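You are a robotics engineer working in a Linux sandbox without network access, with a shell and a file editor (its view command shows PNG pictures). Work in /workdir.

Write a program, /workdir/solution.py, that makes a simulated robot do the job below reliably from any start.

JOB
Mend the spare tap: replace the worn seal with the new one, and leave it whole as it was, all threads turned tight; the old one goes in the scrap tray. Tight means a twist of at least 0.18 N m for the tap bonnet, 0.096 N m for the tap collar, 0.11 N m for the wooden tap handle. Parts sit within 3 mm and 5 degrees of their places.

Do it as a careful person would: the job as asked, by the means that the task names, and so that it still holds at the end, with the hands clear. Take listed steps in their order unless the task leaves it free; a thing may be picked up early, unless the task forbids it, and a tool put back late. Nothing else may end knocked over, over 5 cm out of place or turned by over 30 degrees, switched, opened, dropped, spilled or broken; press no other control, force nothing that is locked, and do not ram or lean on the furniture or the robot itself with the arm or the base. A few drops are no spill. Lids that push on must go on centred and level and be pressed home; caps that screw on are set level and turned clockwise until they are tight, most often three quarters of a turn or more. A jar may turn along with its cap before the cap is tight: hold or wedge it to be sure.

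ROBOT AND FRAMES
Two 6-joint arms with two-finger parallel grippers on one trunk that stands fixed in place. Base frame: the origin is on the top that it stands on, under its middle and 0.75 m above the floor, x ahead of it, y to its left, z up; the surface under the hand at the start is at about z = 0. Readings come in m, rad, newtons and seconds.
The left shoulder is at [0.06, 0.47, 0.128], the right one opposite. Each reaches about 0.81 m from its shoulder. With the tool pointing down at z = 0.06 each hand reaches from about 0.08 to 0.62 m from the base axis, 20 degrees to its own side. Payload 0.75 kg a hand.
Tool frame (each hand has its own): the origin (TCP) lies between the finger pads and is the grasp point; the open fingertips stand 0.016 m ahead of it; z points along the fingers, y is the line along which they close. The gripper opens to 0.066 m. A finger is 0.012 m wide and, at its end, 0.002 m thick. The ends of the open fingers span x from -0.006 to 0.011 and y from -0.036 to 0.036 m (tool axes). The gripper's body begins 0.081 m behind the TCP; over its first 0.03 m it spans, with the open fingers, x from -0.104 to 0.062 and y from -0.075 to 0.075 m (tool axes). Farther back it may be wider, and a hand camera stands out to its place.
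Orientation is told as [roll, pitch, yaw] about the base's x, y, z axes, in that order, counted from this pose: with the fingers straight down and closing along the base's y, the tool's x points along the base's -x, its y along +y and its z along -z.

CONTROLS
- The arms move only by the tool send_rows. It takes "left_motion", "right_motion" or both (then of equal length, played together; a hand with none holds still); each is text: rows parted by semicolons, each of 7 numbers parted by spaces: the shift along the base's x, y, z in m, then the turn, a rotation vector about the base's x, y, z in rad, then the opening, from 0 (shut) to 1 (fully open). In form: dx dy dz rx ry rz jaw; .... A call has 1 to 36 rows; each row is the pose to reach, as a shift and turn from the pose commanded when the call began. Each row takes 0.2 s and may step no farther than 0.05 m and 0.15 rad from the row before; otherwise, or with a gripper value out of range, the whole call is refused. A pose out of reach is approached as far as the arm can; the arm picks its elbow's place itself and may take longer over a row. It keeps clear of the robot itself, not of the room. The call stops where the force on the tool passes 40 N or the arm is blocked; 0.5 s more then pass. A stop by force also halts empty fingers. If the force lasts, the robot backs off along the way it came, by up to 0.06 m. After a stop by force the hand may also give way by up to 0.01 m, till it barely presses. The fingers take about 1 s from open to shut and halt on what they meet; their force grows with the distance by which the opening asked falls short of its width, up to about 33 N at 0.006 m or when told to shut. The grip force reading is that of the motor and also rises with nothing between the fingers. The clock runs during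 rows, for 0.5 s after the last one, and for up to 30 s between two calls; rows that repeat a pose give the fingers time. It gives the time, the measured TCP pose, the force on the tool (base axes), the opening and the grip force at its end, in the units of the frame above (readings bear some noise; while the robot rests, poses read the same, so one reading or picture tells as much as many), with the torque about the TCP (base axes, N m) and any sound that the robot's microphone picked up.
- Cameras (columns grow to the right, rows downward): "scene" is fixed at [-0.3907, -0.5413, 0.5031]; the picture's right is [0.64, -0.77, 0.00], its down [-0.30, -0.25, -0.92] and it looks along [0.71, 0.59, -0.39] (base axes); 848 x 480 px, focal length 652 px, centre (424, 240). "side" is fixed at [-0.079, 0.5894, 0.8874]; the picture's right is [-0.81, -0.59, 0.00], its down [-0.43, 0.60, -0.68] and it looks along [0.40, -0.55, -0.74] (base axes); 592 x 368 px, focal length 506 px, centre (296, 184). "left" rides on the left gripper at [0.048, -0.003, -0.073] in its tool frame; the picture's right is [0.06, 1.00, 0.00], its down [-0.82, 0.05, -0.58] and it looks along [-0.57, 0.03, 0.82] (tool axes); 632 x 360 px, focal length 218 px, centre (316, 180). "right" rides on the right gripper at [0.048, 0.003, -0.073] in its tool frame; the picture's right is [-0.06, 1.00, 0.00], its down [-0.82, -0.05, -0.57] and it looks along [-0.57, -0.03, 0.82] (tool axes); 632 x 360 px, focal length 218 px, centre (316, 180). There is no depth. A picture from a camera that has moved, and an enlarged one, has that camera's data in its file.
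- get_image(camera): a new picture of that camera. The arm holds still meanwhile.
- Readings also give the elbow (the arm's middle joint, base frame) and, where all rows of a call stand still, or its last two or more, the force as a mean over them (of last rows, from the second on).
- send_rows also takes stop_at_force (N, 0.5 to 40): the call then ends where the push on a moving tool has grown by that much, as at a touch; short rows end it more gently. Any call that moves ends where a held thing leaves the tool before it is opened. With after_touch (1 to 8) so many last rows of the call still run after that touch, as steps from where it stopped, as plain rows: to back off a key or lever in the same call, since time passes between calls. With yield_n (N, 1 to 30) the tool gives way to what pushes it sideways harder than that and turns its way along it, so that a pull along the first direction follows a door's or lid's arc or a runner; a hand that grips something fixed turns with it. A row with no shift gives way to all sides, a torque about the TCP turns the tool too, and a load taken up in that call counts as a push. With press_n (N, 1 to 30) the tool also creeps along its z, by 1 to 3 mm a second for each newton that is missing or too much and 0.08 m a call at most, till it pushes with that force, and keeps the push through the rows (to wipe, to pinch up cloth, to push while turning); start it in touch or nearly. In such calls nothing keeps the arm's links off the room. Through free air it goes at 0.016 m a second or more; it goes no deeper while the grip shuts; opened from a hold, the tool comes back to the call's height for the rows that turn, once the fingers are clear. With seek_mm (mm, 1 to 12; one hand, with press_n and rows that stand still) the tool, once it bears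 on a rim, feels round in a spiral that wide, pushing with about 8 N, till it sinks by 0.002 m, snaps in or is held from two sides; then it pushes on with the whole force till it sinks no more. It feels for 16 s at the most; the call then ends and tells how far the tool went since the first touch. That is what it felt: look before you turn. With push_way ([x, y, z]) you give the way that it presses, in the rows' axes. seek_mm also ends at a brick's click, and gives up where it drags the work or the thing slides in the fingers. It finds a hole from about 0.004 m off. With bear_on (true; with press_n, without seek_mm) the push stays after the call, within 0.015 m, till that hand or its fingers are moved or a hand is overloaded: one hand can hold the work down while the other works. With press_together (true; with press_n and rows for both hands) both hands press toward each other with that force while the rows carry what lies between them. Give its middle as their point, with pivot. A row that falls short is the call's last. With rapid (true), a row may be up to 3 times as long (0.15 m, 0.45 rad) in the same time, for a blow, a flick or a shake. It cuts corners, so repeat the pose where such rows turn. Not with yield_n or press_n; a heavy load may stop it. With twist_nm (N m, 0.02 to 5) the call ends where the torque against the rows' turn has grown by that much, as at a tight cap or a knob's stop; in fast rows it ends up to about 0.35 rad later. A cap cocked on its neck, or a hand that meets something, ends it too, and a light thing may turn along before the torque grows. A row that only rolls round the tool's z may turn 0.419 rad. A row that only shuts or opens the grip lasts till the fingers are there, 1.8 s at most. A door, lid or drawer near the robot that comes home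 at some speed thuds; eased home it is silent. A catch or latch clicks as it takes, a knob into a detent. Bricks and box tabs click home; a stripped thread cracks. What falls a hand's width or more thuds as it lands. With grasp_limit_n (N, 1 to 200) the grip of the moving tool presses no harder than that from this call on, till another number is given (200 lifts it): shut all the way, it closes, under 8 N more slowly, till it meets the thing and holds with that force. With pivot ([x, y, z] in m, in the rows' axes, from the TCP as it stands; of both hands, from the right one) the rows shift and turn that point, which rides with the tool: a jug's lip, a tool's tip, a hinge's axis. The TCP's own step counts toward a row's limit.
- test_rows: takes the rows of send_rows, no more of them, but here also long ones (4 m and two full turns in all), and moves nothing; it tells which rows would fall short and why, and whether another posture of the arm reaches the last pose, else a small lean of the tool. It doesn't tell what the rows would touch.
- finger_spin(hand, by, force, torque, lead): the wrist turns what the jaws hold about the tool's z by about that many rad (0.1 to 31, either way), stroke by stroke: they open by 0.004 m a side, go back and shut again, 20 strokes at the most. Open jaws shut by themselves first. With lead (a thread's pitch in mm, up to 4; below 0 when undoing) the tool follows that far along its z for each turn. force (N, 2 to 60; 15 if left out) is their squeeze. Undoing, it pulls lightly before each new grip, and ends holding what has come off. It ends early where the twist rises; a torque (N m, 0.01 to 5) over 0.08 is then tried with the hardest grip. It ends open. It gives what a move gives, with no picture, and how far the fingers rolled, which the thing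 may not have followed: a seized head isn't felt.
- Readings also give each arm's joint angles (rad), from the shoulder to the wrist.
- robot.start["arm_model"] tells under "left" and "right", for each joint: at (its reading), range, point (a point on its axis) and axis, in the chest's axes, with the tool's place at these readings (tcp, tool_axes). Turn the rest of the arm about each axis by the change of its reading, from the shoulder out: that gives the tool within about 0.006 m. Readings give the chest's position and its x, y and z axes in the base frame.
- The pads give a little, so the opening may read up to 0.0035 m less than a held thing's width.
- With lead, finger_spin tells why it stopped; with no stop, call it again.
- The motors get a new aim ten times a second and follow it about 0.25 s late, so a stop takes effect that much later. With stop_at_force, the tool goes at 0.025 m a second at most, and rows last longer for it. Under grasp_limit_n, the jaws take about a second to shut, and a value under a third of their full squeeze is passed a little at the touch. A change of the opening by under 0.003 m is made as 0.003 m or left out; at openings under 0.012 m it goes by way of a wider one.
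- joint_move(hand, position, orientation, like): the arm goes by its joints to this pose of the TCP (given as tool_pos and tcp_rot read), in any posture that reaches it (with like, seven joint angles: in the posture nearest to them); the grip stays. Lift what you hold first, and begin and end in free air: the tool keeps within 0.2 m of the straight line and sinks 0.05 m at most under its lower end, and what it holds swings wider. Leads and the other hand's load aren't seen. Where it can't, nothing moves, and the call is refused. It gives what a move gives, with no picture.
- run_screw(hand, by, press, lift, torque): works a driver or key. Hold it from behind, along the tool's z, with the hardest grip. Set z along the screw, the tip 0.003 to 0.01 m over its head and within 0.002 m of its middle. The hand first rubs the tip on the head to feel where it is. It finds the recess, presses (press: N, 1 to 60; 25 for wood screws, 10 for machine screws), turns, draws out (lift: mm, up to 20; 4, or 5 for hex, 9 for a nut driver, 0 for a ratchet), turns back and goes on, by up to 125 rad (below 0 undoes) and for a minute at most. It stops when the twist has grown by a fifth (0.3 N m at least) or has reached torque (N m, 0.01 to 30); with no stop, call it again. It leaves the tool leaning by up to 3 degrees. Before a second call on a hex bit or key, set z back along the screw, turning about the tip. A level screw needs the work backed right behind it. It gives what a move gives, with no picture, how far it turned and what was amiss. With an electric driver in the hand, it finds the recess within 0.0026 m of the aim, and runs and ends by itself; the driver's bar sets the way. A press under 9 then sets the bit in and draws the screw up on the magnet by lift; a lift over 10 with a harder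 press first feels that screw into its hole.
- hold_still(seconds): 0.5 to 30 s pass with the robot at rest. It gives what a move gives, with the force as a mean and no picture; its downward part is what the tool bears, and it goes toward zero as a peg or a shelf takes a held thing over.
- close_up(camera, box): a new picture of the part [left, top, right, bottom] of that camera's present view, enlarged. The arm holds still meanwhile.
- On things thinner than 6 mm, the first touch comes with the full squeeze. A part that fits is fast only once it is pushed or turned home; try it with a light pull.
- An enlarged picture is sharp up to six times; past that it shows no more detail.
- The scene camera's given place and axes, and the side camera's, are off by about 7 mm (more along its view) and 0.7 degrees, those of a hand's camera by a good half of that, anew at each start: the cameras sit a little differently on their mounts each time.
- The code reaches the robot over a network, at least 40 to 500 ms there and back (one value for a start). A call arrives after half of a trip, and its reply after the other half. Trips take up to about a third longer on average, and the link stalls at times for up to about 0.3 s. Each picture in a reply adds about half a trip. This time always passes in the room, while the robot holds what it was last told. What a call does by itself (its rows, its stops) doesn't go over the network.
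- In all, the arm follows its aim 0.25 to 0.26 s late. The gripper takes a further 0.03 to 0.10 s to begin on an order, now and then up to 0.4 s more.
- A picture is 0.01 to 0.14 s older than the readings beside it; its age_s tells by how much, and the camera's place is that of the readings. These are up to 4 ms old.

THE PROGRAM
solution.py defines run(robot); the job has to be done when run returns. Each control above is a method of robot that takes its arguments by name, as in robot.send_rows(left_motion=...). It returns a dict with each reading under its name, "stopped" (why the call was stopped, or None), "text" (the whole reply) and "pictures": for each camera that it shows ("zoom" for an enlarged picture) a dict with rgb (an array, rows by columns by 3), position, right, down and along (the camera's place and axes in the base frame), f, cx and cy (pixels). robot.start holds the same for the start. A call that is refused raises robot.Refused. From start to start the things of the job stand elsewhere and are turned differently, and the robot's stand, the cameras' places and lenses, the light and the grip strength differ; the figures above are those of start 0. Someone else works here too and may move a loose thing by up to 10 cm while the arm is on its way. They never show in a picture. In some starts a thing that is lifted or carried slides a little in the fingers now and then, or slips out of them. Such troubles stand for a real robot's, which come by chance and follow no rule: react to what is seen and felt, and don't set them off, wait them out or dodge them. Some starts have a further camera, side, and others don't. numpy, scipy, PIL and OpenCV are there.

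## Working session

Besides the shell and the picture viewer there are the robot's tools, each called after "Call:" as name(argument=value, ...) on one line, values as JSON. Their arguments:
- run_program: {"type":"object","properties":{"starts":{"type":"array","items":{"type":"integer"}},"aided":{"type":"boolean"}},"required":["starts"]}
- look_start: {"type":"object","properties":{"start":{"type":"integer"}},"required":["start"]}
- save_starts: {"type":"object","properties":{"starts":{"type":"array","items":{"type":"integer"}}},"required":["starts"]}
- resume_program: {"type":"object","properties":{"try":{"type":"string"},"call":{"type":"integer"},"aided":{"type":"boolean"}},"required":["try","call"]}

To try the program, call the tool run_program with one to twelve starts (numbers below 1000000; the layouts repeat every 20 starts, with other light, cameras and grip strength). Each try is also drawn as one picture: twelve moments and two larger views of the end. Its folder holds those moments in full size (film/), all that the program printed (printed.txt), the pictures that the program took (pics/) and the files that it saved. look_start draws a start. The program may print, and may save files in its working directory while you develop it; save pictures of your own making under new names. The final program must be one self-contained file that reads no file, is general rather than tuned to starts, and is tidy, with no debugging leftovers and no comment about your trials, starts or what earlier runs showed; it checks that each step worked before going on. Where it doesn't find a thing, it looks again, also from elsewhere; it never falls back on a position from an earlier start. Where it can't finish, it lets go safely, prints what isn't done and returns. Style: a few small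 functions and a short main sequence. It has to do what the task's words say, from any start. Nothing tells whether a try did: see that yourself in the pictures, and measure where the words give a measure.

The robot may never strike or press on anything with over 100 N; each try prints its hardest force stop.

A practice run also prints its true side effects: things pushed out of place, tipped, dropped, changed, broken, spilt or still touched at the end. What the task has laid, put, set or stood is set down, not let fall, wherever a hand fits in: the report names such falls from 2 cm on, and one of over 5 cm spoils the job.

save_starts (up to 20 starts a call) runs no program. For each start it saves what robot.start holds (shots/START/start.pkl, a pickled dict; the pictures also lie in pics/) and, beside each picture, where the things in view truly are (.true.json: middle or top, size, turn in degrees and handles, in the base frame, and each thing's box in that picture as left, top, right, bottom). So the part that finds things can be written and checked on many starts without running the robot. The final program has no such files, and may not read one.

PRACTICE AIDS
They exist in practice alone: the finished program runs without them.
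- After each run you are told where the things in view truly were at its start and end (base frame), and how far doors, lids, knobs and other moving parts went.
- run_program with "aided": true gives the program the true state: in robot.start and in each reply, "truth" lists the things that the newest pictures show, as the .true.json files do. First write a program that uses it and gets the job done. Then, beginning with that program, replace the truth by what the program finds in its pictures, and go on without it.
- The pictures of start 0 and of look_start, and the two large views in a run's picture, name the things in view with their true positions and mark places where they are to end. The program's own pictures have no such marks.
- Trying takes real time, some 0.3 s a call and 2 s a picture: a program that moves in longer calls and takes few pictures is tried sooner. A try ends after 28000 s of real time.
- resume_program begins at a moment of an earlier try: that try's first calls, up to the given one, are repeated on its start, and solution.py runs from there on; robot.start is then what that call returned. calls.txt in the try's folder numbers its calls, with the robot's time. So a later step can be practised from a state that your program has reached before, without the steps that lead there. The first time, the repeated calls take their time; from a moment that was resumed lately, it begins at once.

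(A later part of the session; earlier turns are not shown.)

```bash
cd /workdir; sed -n 1,380p dev/job.py
```

```text
# The things

@dataclass(eq=False)
class Part:
    """Shape is a turned profile and its visible rims, in mm. Seat is the height of its foot on the tap, grasp that of the
    fingertips over its foot, room the opening that passes it freely, twist the torque that counts as tight, and bore the
    radius of a rim that only its underside has."""
    name: str
    shape: tuple
    seat: float
    grasp: float
    width: float
    room: float
    thread: float = 0.0
    pitch: float = 0.0
    twist: float = 0.0
    bore: float = 0.0


RING = [(11.25, 0), (11.25, 5.6), (10.95, 6)], [(10.95, 6), (4.6, 6)]
TAP = ([(10, 96), (10, 104), (10.8, 104), (10.8, 111), (10.3, 112), (3.75, 112), (3.75, 130), (4, 130), (4, 138),
        (3, 139.5), (3, 150.8), (2, 152)], [(10.3, 112), (2, 152)])
WORN = Part("worn seal", RING, 0.112, 0.002, 0.0225, 0.042)
SEAL = Part("new seal", RING, 0.112, 0.0015, 0.0225, 0.042)
WASHER = Part("washer", RING, 0.118, 0.0016, 0.0225, 0.042)
BONNET = Part("bonnet", ([(16.7, 0), (16.7, 17), (15.8, 18), (16, 21), (15.3, 22)], [(15.3, 22), (4.75, 22), (16.7, 0), (12.9, 0)]),
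              0.106, 0.004, 0.034, 0.052, thread=0.0045, pitch=0.0015, twist=0.18, bore=0.0129)
COLLAR = Part("collar", ([(11.7, 0), (11.7, 11), (11.25, 12)], [(11.25, 12), (4.4, 12), (11.7, 0), (5.4, 0)]),
              0.134, 0.002, 0.024, 0.044, thread=0.00375, pitch=0.00125, twist=0.096, bore=0.0054)
HANDLE = Part("handle", ([(9.6, 0), (9.6, 12), (10.05, 20), (11.6, 40), (13.4, 60), (14.5, 72), (15, 80), (13.8, 87), (7.9, 93)],
                         [(7.9, 93), (9.6, 12)]), 0.146, 0.024, 0.029, 0.064, thread=0.0045, pitch=0.001, twist=0.11)
# Edges of the tap's body and of the plate that carries it; x points from the stem to that plate.
STAND = wire([(61, -40, 11), (61, -23, 100), (45, -12, 85), (-30, -11, 85), (-42, -6, 52), (-42, 6, 52), (-30, 11, 85), (45, 12, 85),
              (50, 23, 100), (50, 40, 11), (50, -40, 11), (50, -23, 100), (50, -12, 110), (50, 12, 110), (61, 23, 100), (61, 40, 11)])
# Boxes round the shut hand, open to the rear: least and greatest x, greatest y and z in the tool's frame.
HAND = np.array([(-8, 14, 6, 16), (-17, 22, 14, -8), (-25, 30, 21, -28), (0, 62, 12, -45), (-35, 30, 76, -76), (-116, 0, 23, -104)]) / 1000
STEM_TOP, TRAVEL, HIGH = 0.152, 0.205, 0.3      # heights of the bare stem, for carrying, and for clearing the whole tap
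STROKE = 2.5                                    # how far the wrist rolls to either side
FRICTION = 0.05                                 # what the wrist's own friction adds to the torque reading
SEEN, FOUND, SURE = 0.2, 0.28, 0.32             # scores that an outline must reach
ATTEMPTS = 10


class Worker(Arm):
    """An arm with what it knows of the things, in its own frame. The list of parts on the tap is shared."""

    def __init__(self, robot, side, stack):
        super().__init__(robot, side)
        self.stack = stack
        self.places = {}            # foot and axes of each part that has been set down
        self.tap = self.facing = self.tray = self.leaflet = None
        self.levels = {}            # height of the table under the tap, as told by each threaded part while it was tight
        self.first = self.ground = self.red = None
        self.held = None            # foot and axes of the part in the hand, in the tool's frame
        self.near = None            # where the hand was when the present step last went wrong
        self.attempt = 0
        self.tried = []             # closing directions that have failed on the present part


def stacked(parts):
    """The shape of the tap with these parts on it."""
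    profile, rims = TAP
    for part in parts:
        own, own_rims = ([(r, z + 1000 * part.seat) for r, z in points] for points in part.shape)
        (_, low), (_, high) = own[0], own[-1]
        radii, heights = np.transpose(profile)
        below = [p for p in profile if p[1] < low] + [(np.interp(low - 0.01, heights, radii), low)]
        above = [p for p in profile if p[1] > high]
        profile = below + own + [(np.interp(high + 0.01, heights, radii), high)] * bool(above) + above
        rims = rims + own_rims
    return profile, rims


def on_stem(arm, foot):
    return norm((foot - arm.tap)[:2]) < 0.04 and 0.09 < (foot - arm.tap)[2] < STEM_TOP + 0.02


def lying(own):
    return abs(own[2, 2]) < 0.95


def tipped(yaw, tilt=np.pi / 2):
    return rot(yaw * UP) @ rot([0, tilt, 0])


def rest_on(part, place, own):
    """The foot of a part that rests with its middle over a place."""
    half = half_way(part.shape)
    return place + (part.width / 2 * norm(own[:2, 2]) + half * abs(own[2, 2])) * UP - half * own[:, 2]


# Moving about

def yaw_of(axes):
    return np.arctan2(-axes[0, 1], axes[1, 1])


def level(arm):
    return upright(yaw_of(arm.pose()[1]))


def tilted(yaw, lean):
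    return rot(-lean * heading(yaw + np.pi / 2)) @ upright(yaw)


def drawn_back(place, axes):
    """Where a leaning hand gets to when it backs out along its fingers."""
    return place - np.clip(TRAVEL - place[2], 0, 0.12) * axes[:, 2] * (axes[2, 2] > -0.99)


def follow(arm, poses):
    for pose in poses:
        if norm(arm.off(*pose)) > 0.015:
            arm.go(*pose)


def rise(arm):
    """Back out, go up to the height for travelling and unwind the wrist."""
    place, axes = arm.pose()
    back = drawn_back(place, axes)
    follow(arm, [(back, axes), (at(back, max(back[2], TRAVEL)), axes)])
    if abs(arm.wrist()) > 1 and axes[2, 2] < -0.99:
        arm.roll(0)


def route(arm, place, axes):
    """Poses that swing round close to the shoulder, reach out, and come in along the fingers."""
    now, height, end = arm.pose()[0], max(place[2], TRAVEL), drawn_back(place, axes)
    poses = [(at(end, height), axes), (end, axes), (place, axes)]
    if abs(arm.bearing(now) - arm.bearing(place)) < 0.3 and norm(arm.off(place, axes)[3:]) < 1:
        return poses
    return [(at(arm.shoulder + 0.25 * heading(angle), height), upright(angle)) for angle in map(arm.bearing, (now, place))] + poses


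def travel(arm, place, axes):
    rise(arm)
    follow(arm, route(arm, place, axes))


def home(arm):
    travel(arm, at(arm.shoulder + [0.22, 0, 0], HIGH + 0.02), upright(0))


def slide(arm, place, axes, step=0.004, way=UP, slack=0.003):
    """Go along a straight way in short corrected steps, to its end or to a stop within some slack of it."""
    for _ in range(40):
        twist = arm.off(place, axes)
        far = twist[:3] @ way
        blocked = arm.blocked(far * way)
        if abs(far) < (slack if blocked else 0.001):
            return
        if blocked:
            break
        twist[:3] += (np.clip(far, -step, step) - far) * way
        arm.nudge(twist, lean=0)
    raise Trouble("something is in the way")


def strain(arm, place, axes):
    """How hard it is for the arm to get to a pose: too far off, too close, or with the tool in line with the forearm."""
    wrist, back = np.array([place, drawn_back(place, axes)]) - 0.2 * axes[:, 2] - arm.shoulder
    slope = np.arcsin(unit(wrist)[2]) - np.arccos(min(norm(wrist) / 0.606, 1))
    forearm = np.cos(slope) * unit(at(wrist, 0)) + np.sin(slope) * UP
    beyond = max(norm(wrist) - 0.55, norm(back) - 0.55, 0.16 - norm(wrist), 0)
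    return 100 * beyond + 3 * max(0.4 - np.arccos(forearm @ axes[:, 2]), 0)


def obstacles(arm, stem=True):
    """Points on the leaflet, the tap, its stand and the parts that have been set down, and the room to leave round each."""
    points = [arm.tap + STAND @ arm.facing.T, arm.tap + wire([(0, 0, 70), (0, 0, 148 if stem else 110)])]
    for part, (foot, own) in arm.places.items():
        points.append(np.linspace(foot, foot + 2 * half_way(part.shape) * own[:, 2], 6))
    return np.concatenate([arm.leaflet, *points]), np.repeat([0.05, 0.022], [len(arm.leaflet), sum(map(len, points))])


def crowding(things, part, place, axes):
    """A cost that grows as the hand, coming in along its fingers to a pose, gets near some obstacles."""
    points, room = things
    (x, y, z), (back, front, side, ahead) = ((points - place) @ axes).T[..., None], HAND.T
    gaps = np.max([back - x, x - front, abs(y) - side - part.room / 2 * (ahead > -0.04), z - ahead], 0).min(1)
    return 2.2 * max(1 - (gaps / room).min(), 0) if gaps.min() > 0.002 else np.inf


def cheapest(arm, options):
    """Of some options (cost, tool axes, places to go to), the axes and places of the cheapest that the arm can follow."""
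    rise(arm)
    for cost, axes, places in sorted(options, key=lambda option: option[0])[:150]:
        if cost < np.inf and arm.reaches(route(arm, places[0], axes) + [(place, axes) for place in places[1:]]):
            return axes, places
    raise Trouble("the hand cannot get there")


# Finding things

def enlarged(arm, shape, guess, span, own=STANDING):
    radii, heights = np.transpose(shape[0]) / 1000
    return arm.look(guess + heights[:, None] * own[:, 2], radii.max() + span)


def sight(arm, shape, guess, span=0.004, depth=0.0, own=STANDING, earlier=()):
    """Where a shape is near a guess, from an enlarged picture."""
    place, _, score = fit([enlarged(arm, shape, guess, span, own), *earlier], shape, guess, [span, span, depth], own)
    if score < SEEN:
        raise Trouble("not seen where it should be")
    return place


def overlook(arm, shape, guess, span):
    """Two enlarged pictures of a place, from high up and from two sides. After a failure the sides change."""
    target, views = guess + half_way(shape) * UP, []
    reach, bearing = max(norm((target - arm.shoulder)[:2]) - 0.15, 0.2), arm.sign * min(arm.sign * arm.bearing(target), 1.25)
    for side in np.array([-0.06, 0.06]) + arm.sign * (0, 0, -0.12, 0.1)[arm.attempt % 4]:
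        eye = at(arm.shoulder + reach * heading(bearing + side / max(reach, 0.3)), HIGH + 0.01)
        along = unit(target - 0.015 * heading(bearing) - eye)
        across = unit(np.cross(heading(bearing), along))
        arm.go(eye, np.c_[np.cross(across, along), across, along])
        views.append(enlarged(arm, shape, guess, span))
    return views


def colour_fits(arm, view, part, foot, own=STANDING):
    """Set against the table, the collar and handle are brownish; of the rings, one is red, one light and one dark."""
    rim = 0.0102 * heading(np.linspace(0, 2 * np.pi, 40)) @ own.T + foot + (half_way(part.shape) - 0.0015) * own[:, 2]
    colours, table = sample(view.rgb, view.pixel(rim)[None])[0], table_colour(arm, arm.ground)
    red, brown = np.percentile((tint(colours) - tint(table)) @ [[1, 1], [-1, 0], [0, -1]], 80, axis=0)
    light = np.percentile(colours[:, 1], 60) > min(1.12 * table[1], 235)
    if part.thread:
        return (brown > 0.55) == (part is not BONNET)
    return part is (SEAL if red > 0.44 else WASHER if light else WORN)


def find_tap(arm, part):
    """Find the tap and, if a step has gone wrong, see whether the part is on it."""
    rest = [other for other in arm.stack if other is not part]
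    for guess in [arm.tap] * (arm.tap is not None) + dark_plates(arm, arm.ground):
        views = overlook(arm, stacked(rest + [part]), guess, 0.035)
        place, _, score = max((fit(views, stacked(parts), guess, [0.035, 0.035, 0.006]) for parts in (rest, rest + [part])),
                              key=lambda found: found[2])
        if score > FOUND - 0.02:
            seat = place + (part.seat + part.thread / 2) * UP
            foot, _, score = fit(views, part.shape, seat, [0.002, 0.002, 0.006 + part.thread / 2])
            on = score > FOUND and abs(foot - seat)[2] < 0.003 + part.thread / 2 and colour_fits(arm, views[0], part, foot)
            if arm.near is not None:
                arm.stack[:] = rest + [part] * bool(on)
            return at(place, np.median([*arm.levels.values()] or place[2]))
    raise Trouble("the tap is not to be seen")


def upside_down(views, part, foot):
    """Whether a part whose foot would be uppermost shows the rim of its underside there."""
    rim = foot + part.bore * heading(np.linspace(0, 2 * np.pi, 60))
    return np.mean([wire_match(view, edge_field(view, 0.9), rim) for view in views]) > 0.27


def standing(views, part, middle, span):
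    """Foot, axes and score of a part that stands on either of its ends with its middle near a place."""
    half = half_way(part.shape)
    upward = fit(views, part.shape, middle - half * UP, span)
    downward = fit(views, part.shape, middle + half * UP, span, DOWN) if part.bore else None
    return downward if downward and downward[2] > upward[2] - 0.1 and upside_down(views, part, downward[0]) else upward


def stance(views, part, guess, span):
    """Foot, axes and score of a part that rests near a place: standing, on its head, on its side or propped up."""
    foot, own, score = standing(views, part, guess + (0.012 + half_way(part.shape)) * UP, [span, span, 0.016])
    if score > 0.6:
        return foot, own, score
    tilts = [np.pi / 2] if part is HANDLE else [np.pi / 2, 1.0, 0.5]
    sides = [tipped(yaw, tilt) for yaw in np.linspace(0, 2 * np.pi, 24, endpoint=False) for tilt in tilts]
    fits = [fit(views, part.shape, rest_on(part, guess + 0.005 * UP, side), [span, span, 0.009], side, 0.1) for side in sides]
    place, side, _ = max(fits, key=lambda pose: pose[2])
    place, side, match = fit(views, part.shape, place, [0.002] * 3, side, 0.1)
    return (place, side, match - 0.1) if match - 0.1 > score else (foot, own, score)


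def find_loose(arm, part):
    """Look closely at the small things that are new on the table, or red, and at the stem, till one shows the part."""
    score = arm.red if part is SEAL else new_specks(arm.first, arm.ground, 0.4 * part.width)
    for place, _ in arm.places.values():
        score = score * (away(place) > 0.022)
    if part is not WORN and arm.tray is not None:
        score = score * (away(arm.tray.mean(0)) > 0.09)
    if arm.near is not None:
        score = score * (0.1 * arm.attempt + np.exp(-away(arm.near) / 0.12))
    guesses = [(guess, max(0.02, 1.2 * half_way(part.shape))) for guess in peaks(score * (away(arm.shoulder) < 0.68), 5)]
    if arm.near is not None:
        guesses += [(at(arm.near, 0), 0.05), (arm.tap + 0.125 * UP, 0.012)]
    best = None, None, SURE + 0.04
    home(arm)
    for guess, span in guesses:
        views = overlook(arm, part.shape, guess, span + half_way(part.shape))
        foot, own, match = stance(views, part, guess, span)
        if match > best[2] and colour_fits(arm, views[0], part, foot, own):
            best = foot, own, match
        if best[2] > 0.55:
            break
    if best[0] is None:
        raise Trouble("not found")
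    return best[:2]


def take_stock(arm, part):
    """Map the arm's half of the table, and forget where the part was unless it is on the tap."""
    shots = sweep(arm)
    if arm.first is None:
        calibrate(arm, shots)
    views = [arm.view(*shot) for shot in shots]
    arm.ground, arm.red = ground_map(views, 0.006), red_specks(views)
    arm.leaflet = leaflet(arm, arm.ground)
    if arm.first is None:
        arm.first = arm.ground
    if part is WORN:
        arm.tray = yellow_tray(arm, views)
    if part in arm.places:
        arm.near = arm.places.pop(part)[0]
    arm.tap = find_tap(arm, part)
    fields = [edge_field(view, 1.1) for view in views]
    arm.facing = max((rot(yaw * UP) for yaw in np.arange(0, 2 * np.pi, 0.05)),
                     key=lambda own: sum(wire_match(*seen, arm.tap + STAND @ own.T) for seen in zip(views, fields)))


def free_spot(arm, part):
    """A bare place in front of the shoulder: farther out if the hand must lean, and farthest for the tall handle."""
    room = np.min([clearance(arm, arm.ground), away(arm.shoulder) - 0.21, away(*arm.leaflet[::3]) - 0.08], 0)
    for other, (place, _) in arm.places.items():
        room = np.minimum(room, away(place) - 0.09 * (HANDLE in (part, other)))
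    wish = arm.shoulder + [0.44 if part is HANDLE else 0.36 if abs(askew(arm.held[1])) > 0.3 else 0.28, 0, 0]
    return peaks(np.minimum(room, 0.07) - 0.1 * away(wish))[0]


# Taking parts

def grasp_place(part, foot, axes, own=STANDING):
    """Where the TCP goes to hold a part. Leaning fingers hold it with their lower corner; a lying handle by its thick end."""
    half, corner = half_way(part.shape), 0.0027 * np.clip(-axes[2, 0] / 0.3, -1, 1)
    along, height = (max(half, 2 * half - 0.018), -0.006) if lying(own) else (half, part.grasp - half)
    return foot + along * own[:, 2] + height * UP - axes @ (FINGERTIPS + [corner, 0, 0])


def askew(own):
    """The lean of the tool that would stand a part upright, given its axes in the tool's frame."""
    return np.arctan2(-own[0, 2], -own[2, 2])


def stations(arm, part, foot, axes, own, side):
    """Two places to look at a part from, and the one to grasp it at. The standing handle is met from the side."""
    place = grasp_place(part, foot, axes, own)
    if part is HANDLE and not lying(own):
        return place + 0.05 * at(axes[:, 0], 0) + 0.085 * UP, place + 0.05 * at(axes[:, 0], 0) + 0.03 * UP, place
    if part in arm.stack:
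        hover, back = place + (STEM_TOP + 0.014 - part.seat) * UP, 0.015 * UP + 0.02 * at(axes[:, 0], 0)
    else:
        hover, back = place - 0.04 * axes[:, 2], -0.015 * axes[:, 2]
    return hover + back + 0.045 * side * axes[:, 1], hover, place


def grasps(arm, part, foot, own):
    """The ways to take a part, with costs for what is hard for the arm, near to other things or tried before."""
    bearing, free, things = arm.bearing(foot), clearance(arm, arm.ground), obstacles(arm, stem=not on_stem(arm, foot))
    turns, leans = np.linspace(-2.8, 2.8, 29), [-0.6, -0.4, -0.2, 0, 0.2, 0.4, 0.55, 0.7]
    if part in arm.stack:
        turns, leans = [0], np.arange(0, 0.75, 0.05) if part is WORN else [0]
    elif lying(own):
        turns = np.angle(complex(*own[:2, 2]) * np.array([1, -1]) / np.exp(1j * bearing)).clip(-2.85, 2.85)
    tips = FINGERTIPS + [(x, side * (part.room / 2 + y), 0) for x in (-0.006, 0.006) for y in (-0.003, 0.004) for side in (-1, 1)]
    for turn, lean, side in itertools.product(turns, leans, (1, -1)):
        axes = tilted(bearing + turn, lean)
        places = stations(arm, part, foot, axes, own, side)
        cost = 0.05 * abs(turn) + 0.5 * abs(askew(axes.T @ own)) + strain(arm, places[2] + 0.05 * UP, axes)
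        cost += sum(0.25 * ((side * axes[:, 1] @ old + 1) / 2) ** 6 + 0.25 * (axes[:, 1] @ old) ** 8 for old in arm.tried)
        if part not in arm.stack:
            cost += max(crowding(things, part, place, axes) for place in (places[0], places[2], places[2] + 0.012 * UP))
            cost += (under(free, places[2] + tips @ axes.T) == 0).mean() + 0.1 * (under(free, places[2][None] - 0.1 * axes.T) == 0).mean()
        yield cost, axes, places


def centre(arm, part, foot, axes, own):
    """Bring the open fingers round a part, and return where it is."""
```

```bash
cd /workdir; sed -n 381,730p dev/job.py
```

```text
    for _ in range(4):
        arm.settle(grasp_place(part, foot, axes, own), axes, within=0.0009)
        foot = sight(arm, part.shape, foot, 0.004, 0.002 if part.thread else 0, own)
        if norm(arm.off(grasp_place(part, foot, axes, own), axes)[:3] * [1, 1, 0.6]) < 0.0013:
            break
    return foot


def clasp(arm, part, foot, axes, own=STANDING):
    """Centre the fingers on a part and shut them; afresh if the hand has crept up or down meanwhile."""
    for _ in range(3):
        arm.grip(part.width + 0.01)
        foot = centre(arm, part, foot, axes, own)
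        arm.grip(0)
        if lying(own) or abs(arm.off(grasp_place(part, foot, axes, own), axes)[2]) < (0.004 if part.thread else 0.0014):
            break
    arm.relax()
    place, axes = arm.pose()
    arm.held = (foot - place) @ axes, axes.T @ own
    return foot


def inspect(arm, part, foot, own):
    """Choose how to take a part and look at it from two places. Returns its pose, and the hand's axes and stations."""
    mounted = part in arm.stack
    axes, places = cheapest(arm, grasps(arm, part, foot, own))
    _, hover, grasp = places - foot
    arm.tried.append(axes[:, 1] * np.copysign(1, (places[0] - places[1]) @ axes[:, 1] + 1e-6))
    arm.grip(part.room)
    travel(arm, places[0], axes)
    if mounted:
        foot = sight(arm, stacked(arm.stack), arm.tap, 0.028, 0.008) + part.seat * UP
    foot = sight(arm, part.shape, foot, 0.003 if mounted else 0.014, 0.006, own)
    aside = enlarged(arm, part.shape, foot, 0.004, own)
    arm.go(foot + hover, axes)
    views = [enlarged(arm, part.shape, foot, 0.005, own), aside]
    if mounted or lying(own):
        foot, own, score = fit(views, part.shape, foot, [0.005] * 3, own)
    else:
        foot, own, score = standing(views, part, foot + half_way(part.shape) * own[:, 2], [0.005] * 3)
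    if score < (SEEN if mounted else SURE):
        raise Trouble("not seen where it should be")
    return foot, own, axes, hover, grasp


def approach(arm, part, foot, expected):
    """Bring the open fingers round a part; by another way if it turns out to stand on its other end."""
    for _ in range(3):
        foot, own, axes, hover, grasp = inspect(arm, part, foot, expected)
        if own[:, 2] @ expected[:, 2] > 0:
            break
        expected = own
    else:
        raise Trouble("it is not clear which end is up")
    from_side = part is HANDLE and not lying(own)
    arm.settle(foot + at(hover, grasp[2] if from_side else hover[2]), axes, within=0.002)
    if from_side or part in arm.stack:
        arm.go(foot + grasp, axes, pace=0.015)
    else:
        slide(arm, foot + grasp - 0.002 * axes[:, 2], axes, 0.007, axes[:, 2], 0.008 if lying(own) else 0.003)
    return foot, own, axes


def comes_away(arm):
    """Whether the held part follows a light pull."""
    height = arm.pose()[0][2]
    arm.send([np.zeros(6)] * 14, press_n=2, push_way=[0, 0, 1])
    return arm.pose()[0][2] > height + 0.0015


def unscrew(arm, part, foot):
    """Turn a part off stroke by stroke. The push on it keeps the loose stand from sliding."""
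    lead, risen = part.pitch * STROKE / np.pi, max(foot[2] - part.seat - arm.tap[2], 0)
    for stroke in range(1, 12):
        arm.grip(part.width + 0.01)
        arm.roll(STROKE, about=FINGERTIPS[0])
        foot = clasp(arm, part, foot, level(arm)) + lead * UP
        arm.roll(-STROKE, about=FINGERTIPS[0], wait=3, press_n=6)
        if risen + stroke * lead > part.thread and comes_away(arm):
            return
    raise Trouble("it does not come off")


def lift_off(arm, part, axes):
    """Draw the held part up till it is clear of the stem."""
    place, now = arm.pose()
    slide(arm, at(place, max(resting_place(arm, part, arm.tap + (STEM_TOP + 0.008) * UP, now)[2], place[2])), axes)


def locate(arm, part):
    if part in arm.stack:
        return arm.tap + part.seat * UP, STANDING
    return arm.places.pop(part, None) or find_loose(arm, part)


def pick(arm, part, foot, own):
    """Take a part off the tap, or up from where it lies."""
    mounted = part in arm.stack
    foot, own, axes = approach(arm, part, foot, own)
    if mounted and part.thread:
        arm.levels.setdefault(part, foot[2] - part.seat)
        arm.tap = at(foot, np.median([*arm.levels.values()]))
        unscrew(arm, part, foot)
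        axes = level(arm)
    else:
        foot = clasp(arm, part, foot, axes, own)
    if mounted or on_stem(arm, foot):
        lift_off(arm, part, axes)
    else:
        slide(arm, grasp_place(part, foot, axes, own) + 0.012 * UP, axes)
    if mounted:
        arm.stack.remove(part)
    arm.tried.clear()


# Putting parts down

def in_hand(arm, part):
    """See how the part sits between the fingers now. The handle, if it lay on its side, may have swung round them."""
    place, axes = arm.pose()
    foot, own = place + axes @ arm.held[0], axes @ arm.held[1]
    view, angles = enlarged(arm, part.shape, foot, 0.008, own), [0]
    if part is HANDLE and abs(askew(arm.held[1])) > 0.3:
        angles = np.linspace(-0.45, 0.45, 7)
    fits = [fit([view], part.shape, place + swing @ (foot - place), [0.007] * 3, swing @ own, 0.04 * (part is HANDLE))
            for swing in rot(np.outer(angles, axes[:, 1]))]
    foot, own, score = max(fits, key=lambda found: found[2])
    if score > FOUND:
        arm.held = (foot - place) @ axes, axes.T @ own
    return score > FOUND


def doubled(arm):
    """Whether the rim of a second ring shows under the one that is held."""
    place, axes = arm.pose()
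    foot = place + axes @ arm.held[0]
    view, arc = enlarged(arm, RING, foot, 0.008), 0.0112 * heading(yaw_of(axes) + np.pi + np.linspace(-0.9, 0.9, 30))
    return max(wire_match(view, edge_field(view, 2), foot + arc - depth * UP) for depth in np.linspace(0.005, 0.007, 5)) > 0.35


def touch_down(arm):
    """Lower the hand till a second light push gets it no farther."""
    for _ in range(4):
        height = arm.pose()[0][2]
        arm.shift(-0.026 * UP, pace=0.002, stop_at_force=5)
        if arm.pose()[0][2] > height - 0.0015:
            return


def righting_lean(arm, part):
    """The lean of the tool at which the held part, let go, settles on its foot; or else on its side, as a first half turn."""
    tilt, slack = askew(arm.held[1]), max(np.arctan2(part.width / 2, half_way(part.shape)) - 0.5, 0)
    lean = tilt - np.clip(tilt, -slack, slack)
    if part is HANDLE or -0.65 < lean < 0.85:
        return lean, True
    return np.clip(tilt - np.sign(tilt) * np.pi / 2, -0.6, 0.8), False


def resting_place(arm, part, spot, axes):
    """Where the TCP is when the held part touches down at a spot."""
    (radii, heights), slope = np.transpose(part.shape[0]) / 1000, (axes @ arm.held[1])[2, 2]
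    return spot + (radii * np.sqrt(max(1 - slope ** 2, 0)) - heights * slope).max() * UP - axes @ arm.held[0]


def landings(arm, part, spot):
    """The ways to set the held part down at a spot, with their costs."""
    things = obstacles(arm)
    for turn in np.linspace(-2.8, 2.8, 29):
        axes = tilted(arm.bearing(spot) + turn, righting_lean(arm, part)[0])
        place = resting_place(arm, part, spot, axes)
        yield 0.05 * abs(turn) + strain(arm, place, axes) + crowding(things, part, place, axes), axes, [place + 0.04 * UP, place]


def set_down(arm, part, spot):
    """Set the held part down at a spot, and return its foot and axes as they are seen then."""
    axes, places = cheapest(arm, landings(arm, part, spot))
    travel(arm, places[0], axes)
    in_hand(arm, part)
    if part is WASHER and arm.stack and abs(askew(arm.held[1])) < 0.07 and doubled(arm):
        mount(arm, part)
        raise Trouble("the seal has come along with it")
    lean, stands = righting_lean(arm, part)
    axes = tilted(yaw_of(axes), lean)
    if part is HANDLE:
        axes = rot(np.cross(axes @ arm.held[1][:, 2], UP)) @ axes
    arm.settle(resting_place(arm, part, spot, axes) + 0.012 * UP, axes, within=0.002)
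    touch_down(arm)
    place, axes = arm.pose()
    if (place - resting_place(arm, part, spot, axes))[2] > 0.009:
        raise Trouble("something lies where it was to go")
    arm.grip(part.width + 0.014)
    arm.grip(part.room)
    length = axes @ arm.held[1][:, 2]
    own = STANDING if stands else tipped(np.arctan2(length[1], length[0]))
    middle = at(place + axes @ arm.held[0] + half_way(part.shape) * length, spot[2])
    return sight(arm, part.shape, rest_on(part, middle, own), 0.014, 0.007, own), own


def park(arm, part):
    arm.places[part] = set_down(arm, part, free_spot(arm, part))


def check_tray(arm, place, radius):
    """From over a place in the tray, no bare table may show round it."""
    travel(arm, at(place, TRAVEL), upright(arm.bearing(place)))
    view, points = arm.look(), place + radius * heading(np.linspace(0, 2 * np.pi, 60))
    colours = sample(view.rgb, view.pixel(points)[None])[0]
    if (bare(colours, table_colour(arm, arm.ground)) & view.shows(points)).mean() > 0.1:
        raise Trouble("the tray is not where it was")


def in_tray(arm, place):
    return cv2.pointPolygonTest(arm.tray[:, :2].astype(np.float32), place[:2], True) > 0.01


def scrap(arm, part):
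    middle = arm.tray.mean(0)
    check_tray(arm, middle, 0.04)
    check_tray(arm, set_down(arm, part, middle)[0], 0.02)


def lower_on(arm, part):
    """Thread the held part over the stem, down to its seat or to where its thread begins."""
    over, bearing = arm.tap + (STEM_TOP + 0.01) * UP, arm.bearing(arm.tap)
    travel(arm, grasp_place(part, over + 0.01 * UP, upright(bearing)) - 0.04 * heading(bearing), upright(bearing))
    arm.roll(-STROKE)
    axes, shape = level(arm), stacked(arm.stack)
    arm.settle(grasp_place(part, over, axes) - 0.022 * axes[:, 0], axes, within=0.002)
    arm.tap = sight(arm, shape, sight(arm, shape, arm.tap, 0.016), 0.002)
    if not in_hand(arm, part) or abs(askew(arm.held[1])) > 0.07:
        raise Trouble("it has turned in the fingers")
    held = axes @ arm.held[0]
    arm.settle(arm.tap + (STEM_TOP + 0.008) * UP - held, axes, within=0.002)
    arm.settle(arm.tap + (STEM_TOP + 0.003) * UP - held, axes, within=0.0005)
    end = arm.tap + (part.seat + part.thread + 0.001) * UP - held
    try:
        slide(arm, end, axes, 0.003)
    except Trouble:
        if not arm.holds():
            raise
        arm.send([np.zeros(6)] * 2, press_n=5, seek_mm=2)
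        slide(arm, at(arm.pose()[0], end[2]), axes, 0.003)


def turn_in(arm, part, pace):
    """One clockwise stroke under a light push. True once the part resists with well over its twist, or with
    enough of it while the fingers slip."""
    while arm.wrist() < STROKE - 0.1:
        arm.roll(min(arm.wrist() + 32 * pace, STROKE), pace=pace, about=FINGERTIPS[0], wait=3, press_n=5, twist_nm=0.1)
        twists = []
        while (twists or arm.stopped) and len(twists) < 14 and arm.wrist() < STROKE + 0.3:
            arm.send([np.r_[0, 0, 0, 0.025 * arm.aim]])
            twists.append((arm.get("torque")[2] - FRICTION) / part.twist)
            if len(twists) > 2 and np.mean(twists[-3:]) > 1.5 or len(twists) == 14 and np.mean(twists[-6:]) > 1.15:
                return True
    return False


def screw_on(arm, part):
    lead, foot = part.pitch * STROKE / np.pi, arm.tap + (part.seat + part.thread) * UP
    for stroke in range(1, 10):
        if turn_in(arm, part, 0.3 if (stroke + 1) * lead < part.thread else 0.07):
            return
        if stroke == 1 and comes_away(arm):
            raise Trouble("its thread does not take")
        arm.grip(part.width + 0.01)
        arm.roll(-STROKE, about=FINGERTIPS[0])
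        foot = clasp(arm, part, foot - lead * UP, level(arm))
    raise Trouble("it does not get tight")


def mount(arm, part):
    for _ in range(3):
        if abs(askew(arm.held[1])) > 0.07:
            park(arm, part)
            pick(arm, part, *locate(arm, part))
    lower_on(arm, part)
    if part.thread:
        screw_on(arm, part)
    arm.grip(part.width + 0.014)
    seat = arm.tap + part.seat * UP
    if sight(arm, part.shape, seat, depth=0.005)[2] > seat[2] + 0.003:
        raise Trouble("it is not down on its seat")
    arm.stack.append(part)
    arm.grip(part.room)


# The job

def let_go(arm, part):
    """Empty the hand: what is fast on the tap stays there, anything else is set down. Then draw the arm back."""
    if arm.holds():
        place, axes = arm.pose()
        if not on_stem(arm, place + axes @ FINGERTIPS - part.grasp * UP):
            park(arm, part)
        elif comes_away(arm):
            lift_off(arm, part, axes)
            park(arm, part)
    arm.grip(part.room)
    home(arm)


def persist(arm, step, part):
    """Carry a step out; if it goes wrong, empty the hand, see where everything is now, and begin it again."""
    arm.near = None
    for arm.attempt in range(ATTEMPTS):
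        try:
            if arm.attempt:
                let_go(arm, part)
            if arm.attempt or arm.first is None:
                take_stock(arm, part)
            foot, own = locate(arm, part)
            if step is not scrap or not in_tray(arm, foot):
                pick(arm, part, foot, own)
                step(arm, part)
            return True
        except (Trouble, arm.robot.Refused) as trouble:
            print(f"{part.name}: {trouble}")
            if arm.pose()[0][2] < HIGH - 0.04:
                arm.near = arm.pose()[0]
    return False


def finish(arm, part):
    """Get an arm out of the way with an empty hand."""
    for _ in range(3):
        try:
            return let_go(arm, part)
        except (Trouble, arm.robot.Refused) as trouble:
            print(f"{arm.side} arm: {trouble}")


def run(robot):
    stack = [WORN, WASHER, BONNET, COLLAR, HANDLE]
    left, right = Worker(robot, "left", stack), Worker(robot, "right", stack)
    steps = [(right, park, part) for part in (HANDLE, COLLAR, BONNET, WASHER)] + [(left, scrap, WORN)]
    steps += [(right, mount, part) for part in (SEAL, WASHER, BONNET, COLLAR, HANDLE)]
    finish(left, WORN)
    finish(right, HANDLE)
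    while steps:
        arm, step, part = steps[0]
        left.tap, right.tray = right.tap, left.tray
        if not persist(arm, step, part):
            print("Not done:", "; ".join(f"{step.__name__} the {part.name}" for _, step, part in steps))
            return finish(arm, part)
        steps.pop(0)
        if not steps or steps[0][0] is not arm:
            finish(arm, part)
```

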